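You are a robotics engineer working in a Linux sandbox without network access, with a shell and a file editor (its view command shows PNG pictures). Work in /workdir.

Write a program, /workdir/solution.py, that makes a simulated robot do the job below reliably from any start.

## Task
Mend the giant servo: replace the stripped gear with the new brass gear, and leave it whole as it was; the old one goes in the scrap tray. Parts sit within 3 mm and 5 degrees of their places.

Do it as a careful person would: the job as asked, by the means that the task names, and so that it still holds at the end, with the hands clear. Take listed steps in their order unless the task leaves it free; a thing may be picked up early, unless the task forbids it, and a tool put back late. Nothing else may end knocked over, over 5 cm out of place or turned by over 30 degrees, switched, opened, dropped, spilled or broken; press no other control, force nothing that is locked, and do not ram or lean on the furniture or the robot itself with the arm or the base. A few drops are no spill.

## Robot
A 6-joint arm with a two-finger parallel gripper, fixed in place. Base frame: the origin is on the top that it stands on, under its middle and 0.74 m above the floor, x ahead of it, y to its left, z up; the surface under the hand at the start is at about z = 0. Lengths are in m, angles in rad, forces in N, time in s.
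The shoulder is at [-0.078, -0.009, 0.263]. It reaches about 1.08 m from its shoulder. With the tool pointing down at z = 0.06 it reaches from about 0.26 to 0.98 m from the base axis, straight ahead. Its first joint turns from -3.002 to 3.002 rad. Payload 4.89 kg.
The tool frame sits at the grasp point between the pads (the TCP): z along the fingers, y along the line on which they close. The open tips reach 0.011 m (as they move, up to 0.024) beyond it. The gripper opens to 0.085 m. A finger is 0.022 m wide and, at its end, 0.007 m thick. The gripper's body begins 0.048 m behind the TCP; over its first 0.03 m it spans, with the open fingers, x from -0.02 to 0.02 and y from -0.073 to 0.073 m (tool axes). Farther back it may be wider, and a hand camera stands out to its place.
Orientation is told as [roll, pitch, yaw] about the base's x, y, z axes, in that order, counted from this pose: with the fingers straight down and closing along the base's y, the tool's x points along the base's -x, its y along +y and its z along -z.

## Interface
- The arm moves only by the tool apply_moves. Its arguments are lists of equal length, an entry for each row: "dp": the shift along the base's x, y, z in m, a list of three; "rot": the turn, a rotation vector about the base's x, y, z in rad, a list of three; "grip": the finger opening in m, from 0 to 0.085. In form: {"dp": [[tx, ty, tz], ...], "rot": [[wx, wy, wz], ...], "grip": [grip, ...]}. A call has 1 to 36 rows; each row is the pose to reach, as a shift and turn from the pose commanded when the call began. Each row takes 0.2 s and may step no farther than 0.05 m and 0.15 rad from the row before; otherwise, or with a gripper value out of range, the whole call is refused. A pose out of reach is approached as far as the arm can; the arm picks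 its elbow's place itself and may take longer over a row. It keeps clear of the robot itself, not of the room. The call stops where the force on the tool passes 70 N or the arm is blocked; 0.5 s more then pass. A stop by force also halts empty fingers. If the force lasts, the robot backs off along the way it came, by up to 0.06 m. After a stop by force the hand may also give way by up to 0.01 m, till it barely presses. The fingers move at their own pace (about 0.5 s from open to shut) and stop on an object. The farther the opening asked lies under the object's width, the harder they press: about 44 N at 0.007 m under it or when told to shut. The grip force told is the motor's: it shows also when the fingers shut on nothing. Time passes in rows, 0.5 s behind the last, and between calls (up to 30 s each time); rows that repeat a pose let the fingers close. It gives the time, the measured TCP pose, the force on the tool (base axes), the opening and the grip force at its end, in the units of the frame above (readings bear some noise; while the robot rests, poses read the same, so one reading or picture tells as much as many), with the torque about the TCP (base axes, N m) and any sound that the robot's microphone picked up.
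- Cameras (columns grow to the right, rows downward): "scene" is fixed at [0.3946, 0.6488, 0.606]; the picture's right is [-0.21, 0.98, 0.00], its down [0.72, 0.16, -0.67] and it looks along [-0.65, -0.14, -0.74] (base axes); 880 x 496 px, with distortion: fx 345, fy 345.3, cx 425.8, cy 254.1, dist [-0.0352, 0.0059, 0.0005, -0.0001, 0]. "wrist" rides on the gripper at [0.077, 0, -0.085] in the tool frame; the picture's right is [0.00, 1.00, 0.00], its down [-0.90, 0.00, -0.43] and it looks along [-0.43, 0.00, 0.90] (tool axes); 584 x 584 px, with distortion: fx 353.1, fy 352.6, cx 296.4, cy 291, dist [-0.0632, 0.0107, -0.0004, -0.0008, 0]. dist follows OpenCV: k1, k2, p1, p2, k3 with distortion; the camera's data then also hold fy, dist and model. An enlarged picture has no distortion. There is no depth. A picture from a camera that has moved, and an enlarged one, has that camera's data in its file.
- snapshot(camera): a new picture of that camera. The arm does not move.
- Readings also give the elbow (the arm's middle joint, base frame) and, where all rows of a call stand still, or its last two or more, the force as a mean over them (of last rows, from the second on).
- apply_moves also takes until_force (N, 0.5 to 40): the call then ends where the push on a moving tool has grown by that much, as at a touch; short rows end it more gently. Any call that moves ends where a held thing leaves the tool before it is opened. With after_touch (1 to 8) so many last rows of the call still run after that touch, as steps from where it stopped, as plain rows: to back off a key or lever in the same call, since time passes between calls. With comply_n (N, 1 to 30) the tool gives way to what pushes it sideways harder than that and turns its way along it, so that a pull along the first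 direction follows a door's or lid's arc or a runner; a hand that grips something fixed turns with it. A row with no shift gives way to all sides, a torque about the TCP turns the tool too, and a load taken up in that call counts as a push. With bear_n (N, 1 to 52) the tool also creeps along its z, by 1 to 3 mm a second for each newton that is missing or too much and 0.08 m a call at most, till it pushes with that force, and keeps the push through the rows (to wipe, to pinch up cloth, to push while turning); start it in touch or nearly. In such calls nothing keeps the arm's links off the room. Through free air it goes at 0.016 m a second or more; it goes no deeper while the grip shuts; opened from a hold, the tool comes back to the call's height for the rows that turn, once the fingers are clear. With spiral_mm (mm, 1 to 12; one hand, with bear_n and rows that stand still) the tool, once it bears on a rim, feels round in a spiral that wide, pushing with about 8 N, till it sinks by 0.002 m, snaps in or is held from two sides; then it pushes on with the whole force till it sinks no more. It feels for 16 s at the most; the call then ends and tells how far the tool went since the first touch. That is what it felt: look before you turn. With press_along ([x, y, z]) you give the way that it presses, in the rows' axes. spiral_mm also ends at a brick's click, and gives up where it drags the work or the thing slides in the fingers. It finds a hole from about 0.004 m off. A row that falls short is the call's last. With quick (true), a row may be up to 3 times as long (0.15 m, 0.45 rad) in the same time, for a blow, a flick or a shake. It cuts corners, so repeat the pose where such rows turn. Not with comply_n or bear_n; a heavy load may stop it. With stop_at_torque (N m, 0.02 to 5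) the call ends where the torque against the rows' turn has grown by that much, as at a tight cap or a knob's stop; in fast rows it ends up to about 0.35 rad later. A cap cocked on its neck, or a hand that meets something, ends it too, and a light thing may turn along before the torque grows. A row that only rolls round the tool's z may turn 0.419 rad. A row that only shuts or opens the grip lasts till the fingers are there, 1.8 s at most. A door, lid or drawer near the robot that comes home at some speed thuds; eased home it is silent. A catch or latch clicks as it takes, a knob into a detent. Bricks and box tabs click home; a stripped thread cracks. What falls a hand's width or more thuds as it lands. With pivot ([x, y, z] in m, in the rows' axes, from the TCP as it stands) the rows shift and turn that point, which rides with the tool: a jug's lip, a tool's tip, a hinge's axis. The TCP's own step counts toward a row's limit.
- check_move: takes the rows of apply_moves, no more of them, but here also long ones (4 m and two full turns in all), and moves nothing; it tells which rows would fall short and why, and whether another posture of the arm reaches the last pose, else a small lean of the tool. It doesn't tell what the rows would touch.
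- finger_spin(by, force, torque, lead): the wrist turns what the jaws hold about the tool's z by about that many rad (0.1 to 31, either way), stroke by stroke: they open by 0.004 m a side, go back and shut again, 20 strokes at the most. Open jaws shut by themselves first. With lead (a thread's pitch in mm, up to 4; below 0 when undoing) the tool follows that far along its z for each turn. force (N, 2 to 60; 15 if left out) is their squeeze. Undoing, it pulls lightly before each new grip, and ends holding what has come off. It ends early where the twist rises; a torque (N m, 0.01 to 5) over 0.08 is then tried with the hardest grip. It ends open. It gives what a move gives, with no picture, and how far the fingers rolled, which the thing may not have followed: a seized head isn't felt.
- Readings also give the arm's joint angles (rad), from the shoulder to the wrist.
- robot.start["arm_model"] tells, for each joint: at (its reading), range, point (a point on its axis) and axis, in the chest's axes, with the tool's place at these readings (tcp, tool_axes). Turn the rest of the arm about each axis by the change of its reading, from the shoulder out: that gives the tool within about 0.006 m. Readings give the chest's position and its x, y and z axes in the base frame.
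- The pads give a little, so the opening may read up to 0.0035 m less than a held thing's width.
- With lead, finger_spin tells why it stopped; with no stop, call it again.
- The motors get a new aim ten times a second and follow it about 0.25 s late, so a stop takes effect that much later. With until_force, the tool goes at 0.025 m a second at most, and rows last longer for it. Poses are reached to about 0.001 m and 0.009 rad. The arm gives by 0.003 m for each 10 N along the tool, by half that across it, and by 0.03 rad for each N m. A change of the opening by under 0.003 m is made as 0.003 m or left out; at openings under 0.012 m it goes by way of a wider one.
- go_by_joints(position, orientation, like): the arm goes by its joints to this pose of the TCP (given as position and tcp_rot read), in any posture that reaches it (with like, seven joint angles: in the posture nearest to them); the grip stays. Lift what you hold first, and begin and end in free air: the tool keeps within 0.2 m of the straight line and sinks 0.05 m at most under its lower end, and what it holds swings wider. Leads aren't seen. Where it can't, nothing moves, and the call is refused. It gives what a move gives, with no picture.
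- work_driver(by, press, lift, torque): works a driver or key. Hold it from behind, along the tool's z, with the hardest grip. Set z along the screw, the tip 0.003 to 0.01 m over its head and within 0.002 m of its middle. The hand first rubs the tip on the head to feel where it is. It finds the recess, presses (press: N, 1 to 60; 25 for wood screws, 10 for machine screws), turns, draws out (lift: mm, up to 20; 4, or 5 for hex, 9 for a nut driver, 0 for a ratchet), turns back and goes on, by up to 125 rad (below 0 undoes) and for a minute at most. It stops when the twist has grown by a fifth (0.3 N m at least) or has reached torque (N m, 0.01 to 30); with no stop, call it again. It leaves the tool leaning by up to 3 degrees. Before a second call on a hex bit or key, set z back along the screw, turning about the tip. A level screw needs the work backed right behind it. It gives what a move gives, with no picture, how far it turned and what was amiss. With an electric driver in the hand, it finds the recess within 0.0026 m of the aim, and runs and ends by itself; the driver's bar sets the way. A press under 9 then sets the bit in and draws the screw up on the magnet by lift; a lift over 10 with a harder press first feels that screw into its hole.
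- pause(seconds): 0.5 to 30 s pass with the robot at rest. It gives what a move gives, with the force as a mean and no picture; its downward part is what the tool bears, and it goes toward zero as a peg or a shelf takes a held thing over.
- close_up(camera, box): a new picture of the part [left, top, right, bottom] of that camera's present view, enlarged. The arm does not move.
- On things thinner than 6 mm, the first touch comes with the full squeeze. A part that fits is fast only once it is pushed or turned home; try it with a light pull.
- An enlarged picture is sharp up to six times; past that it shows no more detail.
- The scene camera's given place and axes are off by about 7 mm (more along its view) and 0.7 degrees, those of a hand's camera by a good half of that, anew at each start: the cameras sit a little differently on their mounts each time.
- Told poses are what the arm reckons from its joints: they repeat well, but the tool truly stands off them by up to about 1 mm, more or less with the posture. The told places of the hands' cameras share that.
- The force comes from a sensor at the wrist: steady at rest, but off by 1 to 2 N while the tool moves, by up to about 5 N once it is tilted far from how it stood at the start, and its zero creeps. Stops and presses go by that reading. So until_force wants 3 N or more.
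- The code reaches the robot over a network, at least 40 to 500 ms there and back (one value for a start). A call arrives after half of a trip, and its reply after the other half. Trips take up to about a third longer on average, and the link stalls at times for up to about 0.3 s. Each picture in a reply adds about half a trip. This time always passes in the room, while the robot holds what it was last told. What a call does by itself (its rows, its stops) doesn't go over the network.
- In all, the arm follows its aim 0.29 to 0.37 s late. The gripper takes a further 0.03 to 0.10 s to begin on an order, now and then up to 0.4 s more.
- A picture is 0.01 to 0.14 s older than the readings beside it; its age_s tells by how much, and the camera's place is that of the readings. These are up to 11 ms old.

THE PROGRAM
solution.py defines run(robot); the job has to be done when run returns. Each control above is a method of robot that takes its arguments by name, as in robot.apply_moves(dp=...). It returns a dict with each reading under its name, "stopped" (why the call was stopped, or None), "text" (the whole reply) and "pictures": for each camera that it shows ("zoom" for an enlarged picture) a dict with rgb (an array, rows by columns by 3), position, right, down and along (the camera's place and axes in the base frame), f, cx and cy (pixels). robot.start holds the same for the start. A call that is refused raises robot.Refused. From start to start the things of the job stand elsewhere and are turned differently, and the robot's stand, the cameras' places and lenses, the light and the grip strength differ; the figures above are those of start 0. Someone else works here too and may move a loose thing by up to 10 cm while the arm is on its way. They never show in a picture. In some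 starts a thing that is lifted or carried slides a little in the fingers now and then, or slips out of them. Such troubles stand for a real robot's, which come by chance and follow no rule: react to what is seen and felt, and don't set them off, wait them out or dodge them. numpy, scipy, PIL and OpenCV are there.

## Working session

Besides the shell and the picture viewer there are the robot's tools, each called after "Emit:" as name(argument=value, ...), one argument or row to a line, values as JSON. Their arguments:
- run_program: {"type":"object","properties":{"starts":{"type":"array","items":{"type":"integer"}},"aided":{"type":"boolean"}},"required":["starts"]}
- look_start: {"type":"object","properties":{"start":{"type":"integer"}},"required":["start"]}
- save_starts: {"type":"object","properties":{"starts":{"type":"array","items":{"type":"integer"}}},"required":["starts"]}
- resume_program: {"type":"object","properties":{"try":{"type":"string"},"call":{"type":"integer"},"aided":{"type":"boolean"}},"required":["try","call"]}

Start 0 reads:
time_s: 0.0
position: [-0.1078, 0.5013, 0.3748]
tcp_rot: [0.0, 0.005, -0.002]
force: [0.0, 0.0, 0.0]
torque: [0.0, 0.0, 0.0]
finger_gap: 0.085
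grip_force: 0.1
joint angles: [1.635, 0.059, 0.0, 1.693, 1.752, 1.566, 1.637]
elbow: [0.0509, 0.025, 0.687]
chest position: [-0.0002, -0.0, 0.2631]
chest axes: [[1.0, -0.0004, 0.0], [0.0004, 1.0, 0.0], [0.0, 0.0, 1.0]]
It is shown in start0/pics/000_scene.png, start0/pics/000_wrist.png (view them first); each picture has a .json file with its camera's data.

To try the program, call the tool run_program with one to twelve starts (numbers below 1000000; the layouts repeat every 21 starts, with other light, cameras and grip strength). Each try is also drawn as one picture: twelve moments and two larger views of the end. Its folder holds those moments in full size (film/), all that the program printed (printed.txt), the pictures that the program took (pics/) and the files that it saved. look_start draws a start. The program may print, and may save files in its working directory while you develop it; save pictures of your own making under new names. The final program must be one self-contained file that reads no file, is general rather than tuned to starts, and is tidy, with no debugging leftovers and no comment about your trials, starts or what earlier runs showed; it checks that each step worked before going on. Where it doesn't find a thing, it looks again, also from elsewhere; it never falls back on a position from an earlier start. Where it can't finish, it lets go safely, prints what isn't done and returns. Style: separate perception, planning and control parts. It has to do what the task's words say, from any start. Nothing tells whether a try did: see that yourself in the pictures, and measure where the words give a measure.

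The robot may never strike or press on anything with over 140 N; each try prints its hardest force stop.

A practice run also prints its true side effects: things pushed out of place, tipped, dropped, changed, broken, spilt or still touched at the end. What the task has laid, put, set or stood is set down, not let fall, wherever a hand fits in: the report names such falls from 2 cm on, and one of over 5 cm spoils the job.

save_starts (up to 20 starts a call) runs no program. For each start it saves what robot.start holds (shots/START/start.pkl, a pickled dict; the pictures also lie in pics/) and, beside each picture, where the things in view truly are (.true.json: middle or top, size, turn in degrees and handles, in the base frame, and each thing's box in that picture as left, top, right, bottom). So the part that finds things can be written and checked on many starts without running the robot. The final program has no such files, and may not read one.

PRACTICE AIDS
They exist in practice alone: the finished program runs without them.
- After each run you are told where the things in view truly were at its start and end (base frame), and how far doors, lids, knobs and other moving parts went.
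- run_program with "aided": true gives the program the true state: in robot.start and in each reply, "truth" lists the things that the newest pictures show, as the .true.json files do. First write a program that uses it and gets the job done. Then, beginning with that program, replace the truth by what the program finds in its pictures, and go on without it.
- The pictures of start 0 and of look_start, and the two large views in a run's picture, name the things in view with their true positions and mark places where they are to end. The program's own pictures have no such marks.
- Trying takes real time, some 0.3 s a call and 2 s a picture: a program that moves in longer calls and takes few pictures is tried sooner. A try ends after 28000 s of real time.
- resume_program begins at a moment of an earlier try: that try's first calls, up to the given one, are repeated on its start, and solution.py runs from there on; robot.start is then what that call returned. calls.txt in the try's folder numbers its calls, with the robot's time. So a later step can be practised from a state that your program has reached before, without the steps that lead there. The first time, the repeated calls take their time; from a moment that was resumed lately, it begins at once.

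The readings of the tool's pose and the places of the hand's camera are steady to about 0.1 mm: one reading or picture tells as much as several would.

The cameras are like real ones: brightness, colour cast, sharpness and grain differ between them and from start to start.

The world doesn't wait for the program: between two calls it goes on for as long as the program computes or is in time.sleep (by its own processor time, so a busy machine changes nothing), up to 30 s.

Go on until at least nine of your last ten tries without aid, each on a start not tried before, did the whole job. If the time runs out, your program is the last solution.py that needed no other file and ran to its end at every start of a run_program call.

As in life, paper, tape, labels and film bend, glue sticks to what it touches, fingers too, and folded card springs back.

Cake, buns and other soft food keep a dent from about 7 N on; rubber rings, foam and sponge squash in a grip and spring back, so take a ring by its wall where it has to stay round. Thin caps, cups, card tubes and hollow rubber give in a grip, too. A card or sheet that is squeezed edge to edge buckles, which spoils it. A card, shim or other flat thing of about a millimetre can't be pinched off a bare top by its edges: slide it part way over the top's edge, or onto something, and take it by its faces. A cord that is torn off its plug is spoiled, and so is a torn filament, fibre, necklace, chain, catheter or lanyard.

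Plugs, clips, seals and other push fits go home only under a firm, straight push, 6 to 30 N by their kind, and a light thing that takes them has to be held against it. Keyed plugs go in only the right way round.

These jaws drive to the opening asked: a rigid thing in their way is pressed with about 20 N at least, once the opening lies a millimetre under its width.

```bash
cd /workdir; ls -laR . | head -50; cat start0/pics/*.json; nproc; free -g; python3 -c "import cv2, scipy, numpy; print(cv2.__version__, scipy.__version__, numpy.__version__)"
```

```text
.:
total 16
drwxr-xr-x  4 agent agent 4096 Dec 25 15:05 .
drwxr-xr-x 22 root  root  4096 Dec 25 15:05 ..
drwxr-xr-x  2 agent agent 4096 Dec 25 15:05 pics
drwxr-xr-x  3 agent agent 4096 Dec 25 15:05 start0

./pics:
total 8
drwxr-xr-x 2 agent agent 4096 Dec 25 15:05 .
drwxr-xr-x 4 agent agent 4096 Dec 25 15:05 ..

./start0:
total 12
drwxr-xr-x 3 agent agent 4096 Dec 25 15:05 .
drwxr-xr-x 4 agent agent 4096 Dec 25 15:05 ..
drwxr-xr-x 2 agent agent 4096 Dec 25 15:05 pics

./start0/pics:
total 872
drwxr-xr-x 2 agent agent   4096 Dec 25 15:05 .
drwxr-xr-x 3 agent agent   4096 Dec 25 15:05 ..
-rw-r--r-- 1 agent agent    275 Jan  1  1970 000_scene.json
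-rw-r--r-- 1 agent agent 518880 Jan  1  1970 000_scene.png
-rw-r--r-- 1 agent agent    275 Jan  1  1970 000_wrist.json
-rw-r--r-- 1 agent agent 355816 Jan  1  1970 000_wrist.png
{"position": [0.3946, 0.6488, 0.606], "right": [-0.2147, 0.9767, 0.0], "down": [0.7246, 0.1593, -0.6705], "along": [-0.6549, -0.144, -0.7419], "f": 345.0, "cx": 425.8, "cy": 254.1, "fy": 345.3, "dist": [-0.0352, 0.0059, 0.0005, -0.0001, 0], "model": "radial", "age_s": 0.087}{"position": [-0.1849, 0.5014, 0.4595], "right": [0.0017, 1.0, 0.0002], "down": [0.9048, -0.0017, 0.426], "along": [0.426, -0.0006, -0.9048], "f": 353.1, "cx": 296.4, "cy": 291.0, "fy": 352.6, "dist": [-0.0632, 0.0107, -0.0004, -0.0008, 0], "model": "radial", "age_s": 0.098}2
               total        used        free      shared  buff/cache   available
Mem:               3           0           3           0           0           3
Swap:              0           0           0
4.12.0 1.16.1 2.3.5
```

View /workdir/start0/pics/000_scene.png

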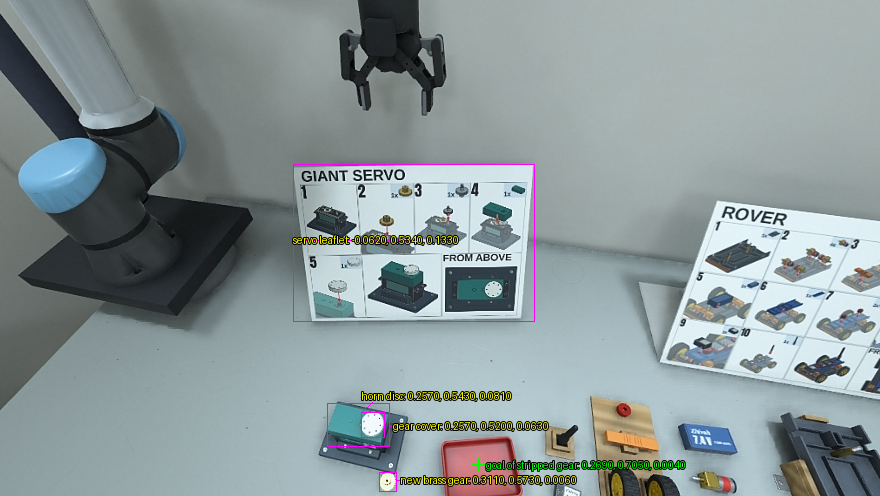

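View /workdir/start0/pics/000_wrist.png

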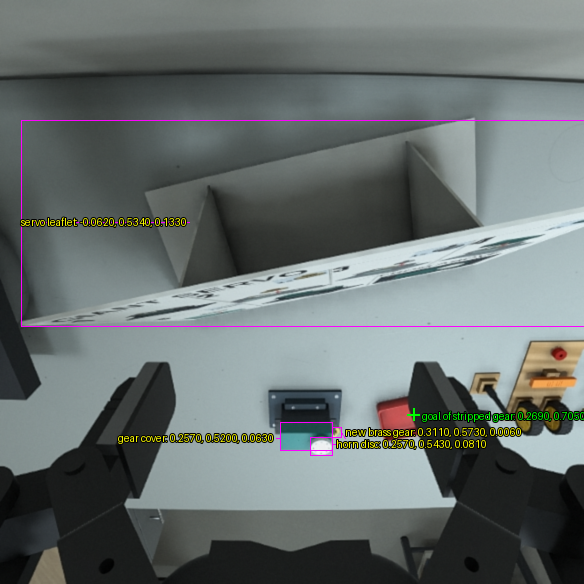

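Emit:
save_starts(
  starts=[0,1,2,3,4,5,6,7,8,9,10,11,12,13,14,15,16,17,18,19],
)

```text
shots/0: start.pkl, pics/000_scene.true.json, pics/000_wrist.true.json
shots/1: start.pkl, pics/000_scene.true.json, pics/000_wrist.true.json
shots/2: start.pkl, pics/000_scene.true.json, pics/000_wrist.true.json
shots/3: start.pkl, pics/000_scene.true.json, pics/000_wrist.true.json
shots/4: start.pkl, pics/000_scene.true.json, pics/000_wrist.true.json
shots/5: start.pkl, pics/000_scene.true.json, pics/000_wrist.true.json
shots/6: start.pkl, pics/000_scene.true.json, pics/000_wrist.true.json
shots/7: start.pkl, pics/000_scene.true.json, pics/000_wrist.true.json
shots/8: start.pkl, pics/000_scene.true.json, pics/000_wrist.true.json
shots/9: start.pkl, pics/000_scene.true.json, pics/000_wrist.true.json
shots/10: start.pkl, pics/000_scene.true.json, pics/000_wrist.true.json
shots/11: start.pkl, pics/000_scene.true.json, pics/000_wrist.true.json
shots/12: start.pkl, pics/000_scene.true.json, pics/000_wrist.true.json
shots/13: start.pkl, pics/000_scene.true.json, pics/000_wrist.true.json
shots/14: start.pkl, pics/000_scene.true.json, pics/000_wrist.true.json
shots/15: start.pkl, pics/000_scene.true.json, pics/000_wrist.true.json
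shots/16: start.pkl, pics/000_scene.true.json, pics/000_wrist.true.json
shots/17: start.pkl, pics/000_scene.true.json, pics/000_wrist.true.json
shots/18: start.pkl, pics/000_scene.true.json, pics/000_wrist.true.json
shots/19: start.pkl, pics/000_scene.true.json, pics/000_wrist.true.json
```

```bash
cd /workdir; ls -R shots/0; cat shots/0/pics/*.true.json; python3 -c "
import pickle
d=pickle.load(open('shots/0/start.pkl','rb'))
for k,v in d.items():
    if k=='pictures':
        for c,p in v.items(): print(c,{a:(b if a!='rgb' else b.shape) for a,b in p.items()})
    else: print(k,v)
"
```

```text
shots/0:
pics
start.pkl

shots/0/pics:
000_scene.json
000_scene.png
000_scene.true.json
000_wrist.json
000_wrist.png
000_wrist.true.json
{"time_s": 0.0, "things": [{"name": "new brass gear", "centre": [0.311, 0.573, 0.006], "size": [0.023, 0.023, 0.012], "yaw": -136.0, "tilt": 0, "foot_top_z": [0.0, 0.013], "box": [379, 472, 396, 491]}, {"name": "gear cover", "centre": [0.257, 0.52, 0.063], "size": [0.08, 0.038, 0.022], "yaw": 90.0, "tilt": 0, "foot_top_z": [0.052, 0.074], "box": [327, 403, 389, 446]}, {"name": "horn disc", "centre": [0.257, 0.543, 0.081], "size": [0.032, 0.032, 0.011], "yaw": 90.0, "tilt": 0, "foot_top_z": [0.075, 0.086], "box": [361, 412, 384, 437]}, {"name": "scrap tray", "top": [0.269, 0.705, 0.004], "size": [0.1, 0.07], "yaw": 106.0}, {"name": "servo leaflet", "centre": [-0.062, 0.534, 0.133], "size": [0.42, 0.193, 0.265], "yaw": 102.0, "tilt": 0, "foot_top_z": [0.0, 0.265], "box": [293, 164, 534, 321]}]}{"time_s": 0.0, "things": [{"name": "new brass gear", "centre": [0.311, 0.573, 0.006], "size": [0.023, 0.023, 0.012], "yaw": -136.0, "tilt": 0, "foot_top_z": [0.0, 0.013], "box": [332, 427, 341, 437]}, {"name": "gear cover", "centre": [0.257, 0.52, 0.063],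 "size": [0.08, 0.038, 0.022], "yaw": 90.0, "tilt": 0, "foot_top_z": [0.052, 0.074], "box": [280, 422, 332, 450]}, {"name": "horn disc", "centre": [0.257, 0.543, 0.081], "size": [0.032, 0.032, 0.011], "yaw": 90.0, "tilt": 0, "foot_top_z": [0.075, 0.086], "box": [310, 437, 332, 455]}, {"name": "scrap tray", "top": [0.269, 0.705, 0.004], "size": [0.1, 0.07], "yaw": 106.0}, {"name": "servo leaflet", "centre": [-0.062, 0.534, 0.133], "size": [0.42, 0.193, 0.265], "yaw": 102.0, "tilt": 0, "foot_top_z": [0.0, 0.265], "box": [21, 120, 601, 326]}]}stopped None
text time_s: 0.0
position: [-0.1078, 0.5013, 0.3748]
tcp_rot: [0.0, 0.005, -0.002]
force: [0.0, 0.0, 0.0]
torque: [0.0, 0.0, 0.0]
finger_gap: 0.085
grip_force: 0.1
joint angles: [1.635, 0.059, 0.0, 1.693, 1.752, 1.566, 1.637]
elbow: [0.0509, 0.025, 0.687]
chest position: [-0.0002, -0.0, 0.2631]
chest axes: [[1.0, -0.0004, 0.0], [0.0004, 1.0, 0.0], [0.0, 0.0, 1.0]]
time_s 0.0
position [-0.1078, 0.5013, 0.3748]
tcp_rot [0.0, 0.005, -0.002]
force [0.0, 0.0, 0.0]
torque [0.0, 0.0, 0.0]
finger_gap 0.085
grip_force 0.1
joint angles [1.635, 0.059, 0.0, 1.693, 1.752, 1.566, 1.637]
elbow [0.0509, 0.025, 0.687]
chest position [-0.0002, -0.0, 0.2631]
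chest axes [[1.0, -0.0004, 0.0], [0.0004, 1.0, 0.0], [0.0, 0.0, 1.0]]
scene {'position': array([0.3946, 0.6488, 0.606 ]), 'right': array([-0.2147,  0.9767,  0.    ]), 'down': array([ 0.7246,  0.1593, -0.6705]), 'along': array([-0.6549, -0.144 , -0.7419]), 'f': 345.0, 'cx': 425.8, 'cy': 254.1, 'fy': 345.3, 'dist': array([-0.0352,  0.0059,  0.0005, -0.0001,  0.    ]), 'model': 'radial', 'age_s': 0.087, 'rgb': (496, 880, 3)}
wrist {'position': array([-0.1849,  0.5014,  0.4595]), 'right': array([1.7e-03, 1.0e+00, 2.0e-04]), 'down': array([ 0.9048, -0.0017,  0.426 ]), 'along': array([ 4.260e-01, -6.000e-04, -9.048e-01]), 'f': 353.1, 'cx': 296.4, 'cy': 291.0, 'fy': 352.6, 'dist': array([-0.0632,  0.0107, -0.0004, -0.0008,  0.    ]), 'model': 'radial', 'age_s': 0.098, 'rgb': (584, 584, 3)}
arm_model {'at': [1.63537, 0.05917, 0.0, 1.69262, 1.75249, 1.56521, 1.63729], 'range': [[-2.96706, 2.96706], [-1.65806, 1.95477], [0.0, 0.0], [0.03491, 2.86234], [-1.15192, 4.76475], [-2.96706, 2.96706], [-3.05433, 3.05433]], 'point': [[0.06, 0.0, 0.0], [-0.0777, -0.0089, 0.0], [-0.0777, -0.0089, 0.0], [0.0514, 0.0246, 0.4243], [0.0265, 0.4094, 0.3537], [-0.1002, 0.4012, 0.3537], [-0.1072, 0.5011, 0.2538]], 'axis': [[0.0, 0.0, 1.0], [-0.9979, -0.0645, 0.0], [0.0, 0.0, 0.0], [-0.9979, -0.0645, 0.0], [0.9979, 0.0645, 0.0], [0.0645, -0.9979, -0.0007], [-0.0056, 0.0003, -1.0]], 'slides': [False, False, False, False, False, False, False], 'tcp': [-0.108, 0.5011, 0.1118], 'tool_axes': [[-1.0, 0.002, 0.0056], [0.002, 1.0, 0.0003], [-0.0056, 0.0003, -1.0]]}
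```

```bash
cd /workdir; python3 -c "
import pickle,json,cv2,numpy as np
ims=[];ims2=[]
for s in range(20):
    d=pickle.load(open(f'shots/{s}/start.pkl','rb'))
    T={}
    for c in ['scene','wrist']:
        for t in json.load(open(f'shots/{s}/pics/000_{c}.true.json'))['things']: T[t['name']]=t
    print(s,d['position'],d['tcp_rot'],d['joint angles'],d['pictures']['scene']['position'],d['pictures']['scene']['along'], d['pictures']['scene']['f'], d['pictures']['wrist']['f'])
    for n,t in T.items(): print('    ',n,t.get('centre',t.get('top')),t['size'],t['yaw'])
    ims.append(d['pictures']['scene']['rgb'][:,:,::-1]); ims2.append(d['pictures']['wrist']['rgb'][:,:,::-1])
    print(ims[-1].shape, ims2[-1].shape)
for k in range(0,20,4):
    cv2.imwrite(f'pics/m{k}.png',np.vstack([np.hstack(ims[k:k+2]),np.hstack(ims[k+2:k+4])]))
"
```

```text
0 [-0.1078, 0.5013, 0.3748] [0.0, 0.005, -0.002] [1.635, 0.059, 0.0, 1.693, 1.752, 1.566, 1.637] [0.3946 0.6488 0.606 ] [-0.6549 -0.144  -0.7419] 345.0 353.1
     new brass gear [0.311, 0.573, 0.006] [0.023, 0.023, 0.012] -136.0
     gear cover [0.257, 0.52, 0.063] [0.08, 0.038, 0.022] 90.0
     horn disc [0.257, 0.543, 0.081] [0.032, 0.032, 0.011] 90.0
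     scrap tray [0.269, 0.705, 0.004] [0.1, 0.07] 106.0
     servo leaflet [-0.062, 0.534, 0.133] [0.42, 0.193, 0.265] 102.0
(496, 880, 3) (584, 584, 3)
1 [0.528, 0.3701, 0.287] [0.0, 0.002, 0.001] [0.442, 0.278, 0.0, 1.665, 1.943, 1.569, 0.442] [ 0.0554 -0.4966  0.607 ] [ 0.6716  0.4122 -0.6157] 435.0 353.1
     new brass gear [0.505, -0.003, 0.006] [0.023, 0.023, 0.012] 10.0
     gear cover [0.52, -0.057, 0.063] [0.08, 0.038, 0.022] 0.0
     horn disc [0.543, -0.057, 0.081] [0.032, 0.032, 0.011] 0.0
     scrap tray [0.651, 0.003, 0.004] [0.1, 0.07] -83.0
     servo leaflet [0.51, 0.215, 0.133] [0.42, 0.193, 0.265] -3.0
(496, 880, 3) (584, 584, 3)
2 [0.4787, -0.3672, 0.2375] [-0.002, 0.0, 0.002] [-0.962, 0.239, 0.0, 1.857, 2.098, 1.573, -0.963] [ 0.2256 -0.6501  0.546 ] [ 0.6808 -0.0111 -0.7323] 353.6 353.1
     new brass gear [0.777, -0.653, -0.054] [0.023, 0.023, 0.012] 177.0
     gear cover [0.693, -0.57, 0.003] [0.08, 0.038, 0.022] -90.0
     horn disc [0.693, -0.593, 0.021] [0.032, 0.032, 0.011] -90.0
     scrap tray [0.595, -0.714, -0.056] [0.1, 0.07] -127.0
(496, 880, 3) (584, 584, 3)
3 [0.1224, -0.4911, 0.2784] [0.0, 0.001, 0.0] [-1.717, 0.052, 0.0, 1.96, 2.012, 1.573, -1.717] [ 0.399  -0.6481  0.7042] [-0.126   0.2345 -0.9639] 424.6 353.1
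     new brass gear [0.702, -0.487, -0.054] [0.023, 0.023, 0.012] 63.0
     gear cover [0.693, -0.57, 0.003] [0.08, 0.038, 0.022] -90.0
     horn disc [0.693, -0.593, 0.021] [0.032, 0.032, 0.011] -90.0
     scrap tray [0.654, -0.735, -0.056] [0.1, 0.07] -122.0
(496, 880, 3) (584, 584, 3)
4 [0.2123, -0.3932, 0.2197] [0.002, 0.002, 0.002] [-1.524, -0.047, 0.0, 2.231, 2.182, 1.573, -1.525] [0.3959 0.6434 0.5494] [-0.4941 -0.8066 -0.3244] 401.5 353.1
     new brass gear [0.593, -0.641, -0.054] [0.023, 0.023, 0.012] -7.0
     gear cover [0.693, -0.57, 0.003] [0.08, 0.038, 0.022] -90.0
     horn disc [0.693, -0.593, 0.021] [0.032, 0.032, 0.011] -90.0
     scrap tray [0.704, -0.753, -0.056] [0.1, 0.07] -71.0
(496, 880, 3) (584, 584, 3)
5 [0.6237, 0.0718, 0.3407] [0.0, 0.002, 0.0] [-0.112, 0.173, 0.0, 1.653, 1.824, 1.571, -0.11] [ 0.4049 -0.6467  0.7664] [ 0.5957  0.4093 -0.6911] 416.8 353.1
     new brass gear [0.593, -0.29, 0.006] [0.023, 0.023, 0.012] -19.0
     gear cover [0.52, -0.157, 0.063] [0.08, 0.038, 0.022] 0.0
     horn disc [0.543, -0.157, 0.081] [0.032, 0.032, 0.011] 0.0
     scrap tray [0.634, -0.17, 0.011] [0.11, 0.08, 0.022] -98.0
     servo leaflet [0.587, 0.074, 0.133] [0.42, 0.193, 0.265] 0.0
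     rover aerial [0.827, -0.105, 0.044] [0.013, 0.013, 0.08] 0.0
     aerial block [0.827, -0.105, 0.007] [0.044, 0.044, 0.014] 0.0
(496, 880, 3) (584, 584, 3)
6 [0.4582, -0.0577, 0.3115] [-0.002, 0.0, 0.002] [-0.482, -0.22, 0.0, 2.114, 1.894, 1.573, -0.483] [ 0.225  -0.4965  0.5466] [ 0.6188  0.4306 -0.6571] 306.9 353.1
     new brass gear [0.698, -0.472, -0.054] [0.023, 0.023, 0.012] 41.0
     gear cover [0.693, -0.57, 0.003] [0.08, 0.038, 0.022] -90.0
     horn disc [0.693, -0.593, 0.021] [0.032, 0.032, 0.011] -90.0
     scrap tray [0.572, -0.713, -0.056] [0.1, 0.07] -75.0
(496, 880, 3) (584, 584, 3)
7 [0.441, -0.3543, 0.2625] [0.0, 0.0, 0.0] [-1.009, 0.129, 0.0, 1.918, 2.047, 1.571, -1.009] [0.2191 0.4944 0.7062] [-0.1134 -0.6889 -0.716 ] 370.3 353.1
     new brass gear [0.576, -0.561, -0.054] [0.023, 0.023, 0.012] 93.0
     gear cover [0.693, -0.57, 0.003] [0.08, 0.038, 0.022] -90.0
     horn disc [0.693, -0.593, 0.021] [0.032, 0.032, 0.011] -90.0
     scrap tray [0.624, -0.771, -0.056] [0.1, 0.07] -178.0
(496, 880, 3) (584, 584, 3)
8 [0.2891, -0.3718, 0.2386] [0.0, 0.0, 0.0] [-1.33, -0.04, 0.0, 2.168, 2.128, 1.571, -1.33] [ 0.0564 -0.6472  0.7079] [ 0.7892  0.3393 -0.5119] 398.3 353.1
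     new brass gear [0.479, -0.499, -0.054] [0.023, 0.023, 0.012] 3.0
     gear cover [0.593, -0.57, 0.003] [0.08, 0.038, 0.022] -90.0
     horn disc [0.593, -0.593, 0.021] [0.032, 0.032, 0.011] -90.0
     scrap tray [0.676, -0.642, -0.056] [0.1, 0.07] 62.0
(496, 880, 3) (584, 584, 3)
9 [0.4546, -0.332, 0.2659] [0.002, -0.001, 0.002] [-0.963, 0.113, 0.0, 1.927, 2.04, 1.569, -0.965] [0.4049 0.6435 0.5518] [ 0.602  -0.7978 -0.0342] 434.3 353.1
     new brass gear [0.605, -0.707, -0.054] [0.023, 0.023, 0.012] -79.0
     gear cover [0.693, -0.57, 0.003] [0.08, 0.038, 0.022] -90.0
     horn disc [0.693, -0.593, 0.021] [0.032, 0.032, 0.011] -90.0
     scrap tray [0.762, -0.741, -0.056] [0.1, 0.07] 3.0
(496, 880, 3) (584, 584, 3)
10 [0.3197, -0.4396, 0.3144] [-0.002, 0.0, 0.0] [-1.304, 0.054, 0.0, 1.859, 1.913, 1.571, -1.304] [0.3962 0.4934 0.5489] [-0.4578 -0.8002 -0.3875] 337.4 353.1
     new brass gear [0.749, -0.604, -0.054] [0.023, 0.023, 0.012] -45.0
     gear cover [0.693, -0.57, 0.003] [0.08, 0.038, 0.022] -90.0
     horn disc [0.693, -0.593, 0.021] [0.032, 0.032, 0.011] -90.0
     scrap tray [0.771, -0.74, -0.056] [0.1, 0.07] -36.0
(496, 880, 3) (584, 584, 3)
11 [0.3182, 0.4697, 0.2687] [0.0, 0.0, -0.002] [0.817, 0.157, 0.0, 1.868, 2.025, 1.571, 0.819] [0.4022 0.6492 0.6042] [ 0.2717 -0.1037 -0.9568] 348.6 353.1
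     new brass gear [0.289, 0.606, 0.006] [0.023, 0.023, 0.012] 160.0
     gear cover [0.257, 0.52, 0.063] [0.08, 0.038, 0.022] 90.0
     horn disc [0.257, 0.543, 0.081] [0.032, 0.032, 0.011] 90.0
     scrap tray [0.259, 0.701, 0.011] [0.11, 0.08, 0.022] 107.0
     servo leaflet [-0.014, 0.539, 0.133] [0.42, 0.193, 0.265] 111.0
     rover receiver [0.277, 0.833, 0.008] [0.034, 0.022, 0.015] 80.0
(496, 880, 3) (584, 584, 3)
12 [0.5867, -0.1739, 0.2593] [-0.002, 0.002, 0.0] [-0.562, 0.211, 0.0, 1.829, 2.04, 1.573, -0.562] [ 0.4048 -0.6478  0.7058] [ 0.5852  0.2761 -0.7624] 348.9 353.1
     new brass gear [0.558, -0.696, -0.054] [0.023, 0.023, 0.012] 59.0
     gear cover [0.693, -0.57, 0.003] [0.08, 0.038, 0.022] -90.0
     horn disc [0.693, -0.593, 0.021] [0.032, 0.032, 0.011] -90.0
     scrap tray [0.753, -0.691, -0.056] [0.1, 0.07] -19.0
(496, 880, 3) (584, 584, 3)
13 [0.4546, 0.4062, 0.2989] [0.001, 0.0, -0.002] [0.562, 0.197, 0.0, 1.735, 1.932, 1.571, 0.562] [0.0541 0.6494 0.765 ] [ 0.5046 -0.0727 -0.8603] 423.5 353.1
     new brass gear [0.156, 0.663, 0.006] [0.023, 0.023, 0.012] -54.0
     gear cover [0.257, 0.52, 0.063] [0.08, 0.038, 0.022] 90.0
     horn disc [0.257, 0.543, 0.081] [0.032, 0.032, 0.011] 90.0
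     scrap tray [0.33, 0.699, 0.011] [0.11, 0.08, 0.022] 156.0
(496, 880, 3) (584, 584, 3)
14 [0.3244, -0.3767, 0.2559] [0.0, 0.0, 0.002] [-1.255, -0.007, 0.0, 2.084, 2.077, 1.571, -1.257] [0.2264 0.4967 0.5481] [ 0.7808 -0.406  -0.4748] 292.1 353.1
     new brass gear [0.501, -0.804, -0.054] [0.023, 0.023, 0.012] -103.0
     gear cover [0.543, -0.62, 0.003] [0.08, 0.038, 0.022] -90.0
     horn disc [0.543, -0.643, 0.021] [0.032, 0.032, 0.011] -90.0
     scrap tray [0.648, -0.691, -0.056] [0.1, 0.07] 31.0
(496, 880, 3) (584, 584, 3)
15 [-0.1378, 0.3625, 0.3089] [0.0, 0.002, 0.0] [1.738, -0.188, 0.0, 2.096, 1.908, 1.569, 1.738] [0.3956 0.6507 0.7652] [-0.5379  0.0758 -0.8396] 393.0 353.1
     new brass gear [0.189, 0.637, 0.006] [0.023, 0.023, 0.012] -139.0
     gear cover [0.257, 0.52, 0.063] [0.08, 0.038, 0.022] 90.0
     horn disc [0.257, 0.543, 0.081] [0.032, 0.032, 0.011] 90.0
     scrap tray [0.306, 0.71, 0.004] [0.1, 0.07] -39.0
     servo leaflet [-0.051, 0.608, 0.133] [0.42, 0.193, 0.265] 84.0
(496, 880, 3) (584, 584, 3)
16 [-0.0376, -0.5589, 0.2686] [0.0, 0.0, 0.0] [-1.981, 0.229, 0.0, 1.78, 2.009, 1.571, -1.981] [ 0.3968 -0.6468  0.6052] [-0.3916  0.3866 -0.835 ] 355.1 353.1
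     new brass gear [0.251, -0.659, 0.006] [0.023, 0.023, 0.012] 88.0
     gear cover [0.257, -0.479, 0.063] [0.08, 0.038, 0.022] -45.0
     horn disc [0.273, -0.495, 0.081] [0.032, 0.032, 0.011] -45.0
     scrap tray [0.391, -0.573, 0.004] [0.1, 0.07] -142.0
(496, 880, 3) (584, 584, 3)
17 [0.2227, 0.4741, 0.2286] [0.0, 0.0, 0.0] [0.969, 0.129, 0.0, 2.019, 2.149, 1.571, 0.969] [0.05   0.4983 0.704 ] [ 0.0071 -0.2161 -0.9763] 292.1 353.1
     new brass gear [0.094, 0.634, -0.054] [0.023, 0.023, 0.012] 162.0
     gear cover [0.054, 0.752, 0.003] [0.08, 0.038, 0.022] 45.0
     horn disc [0.071, 0.768, 0.021] [0.032, 0.032, 0.011] 45.0
     scrap tray [0.137, 0.916, -0.056] [0.1, 0.07] -10.0
(496, 880, 3) (584, 584, 3)
18 [0.0599, -0.5919, 0.2968] [0.0, 0.0, -0.002] [-1.799, 0.258, 0.0, 1.665, 1.923, 1.571, -1.798] [ 0.3989 -0.4997  0.764 ] [-0.1357  0.0336 -0.9902] 335.4 353.1
     new brass gear [0.579, -0.358, 0.006] [0.023, 0.023, 0.012] -127.0
     gear cover [0.398, -0.337, 0.063] [0.08, 0.038, 0.022] -45.0
     horn disc [0.414, -0.354, 0.081] [0.032, 0.032, 0.011] -45.0
     scrap tray [0.49, -0.465, 0.004] [0.1, 0.07] 36.0
(496, 880, 3) (584, 584, 3)
19 [0.0661, -0.5581, 0.2924] [0.0, 0.0, -0.002] [-1.803, 0.185, 0.0, 1.768, 1.953, 1.571, -1.801] [ 0.3993 -0.6453  0.6054] [-0.0776  0.5731 -0.8158] 299.7 353.1
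     new brass gear [0.33, -0.488, 0.006] [0.023, 0.023, 0.012] 11.0
     gear cover [0.327, -0.408, 0.063] [0.08, 0.038, 0.022] -45.0
     horn disc [0.344, -0.424, 0.081] [0.032, 0.032, 0.011] -45.0
     scrap tray [0.476, -0.482, 0.004] [0.1, 0.07] 42.0
(496, 880, 3) (584, 584, 3)
```

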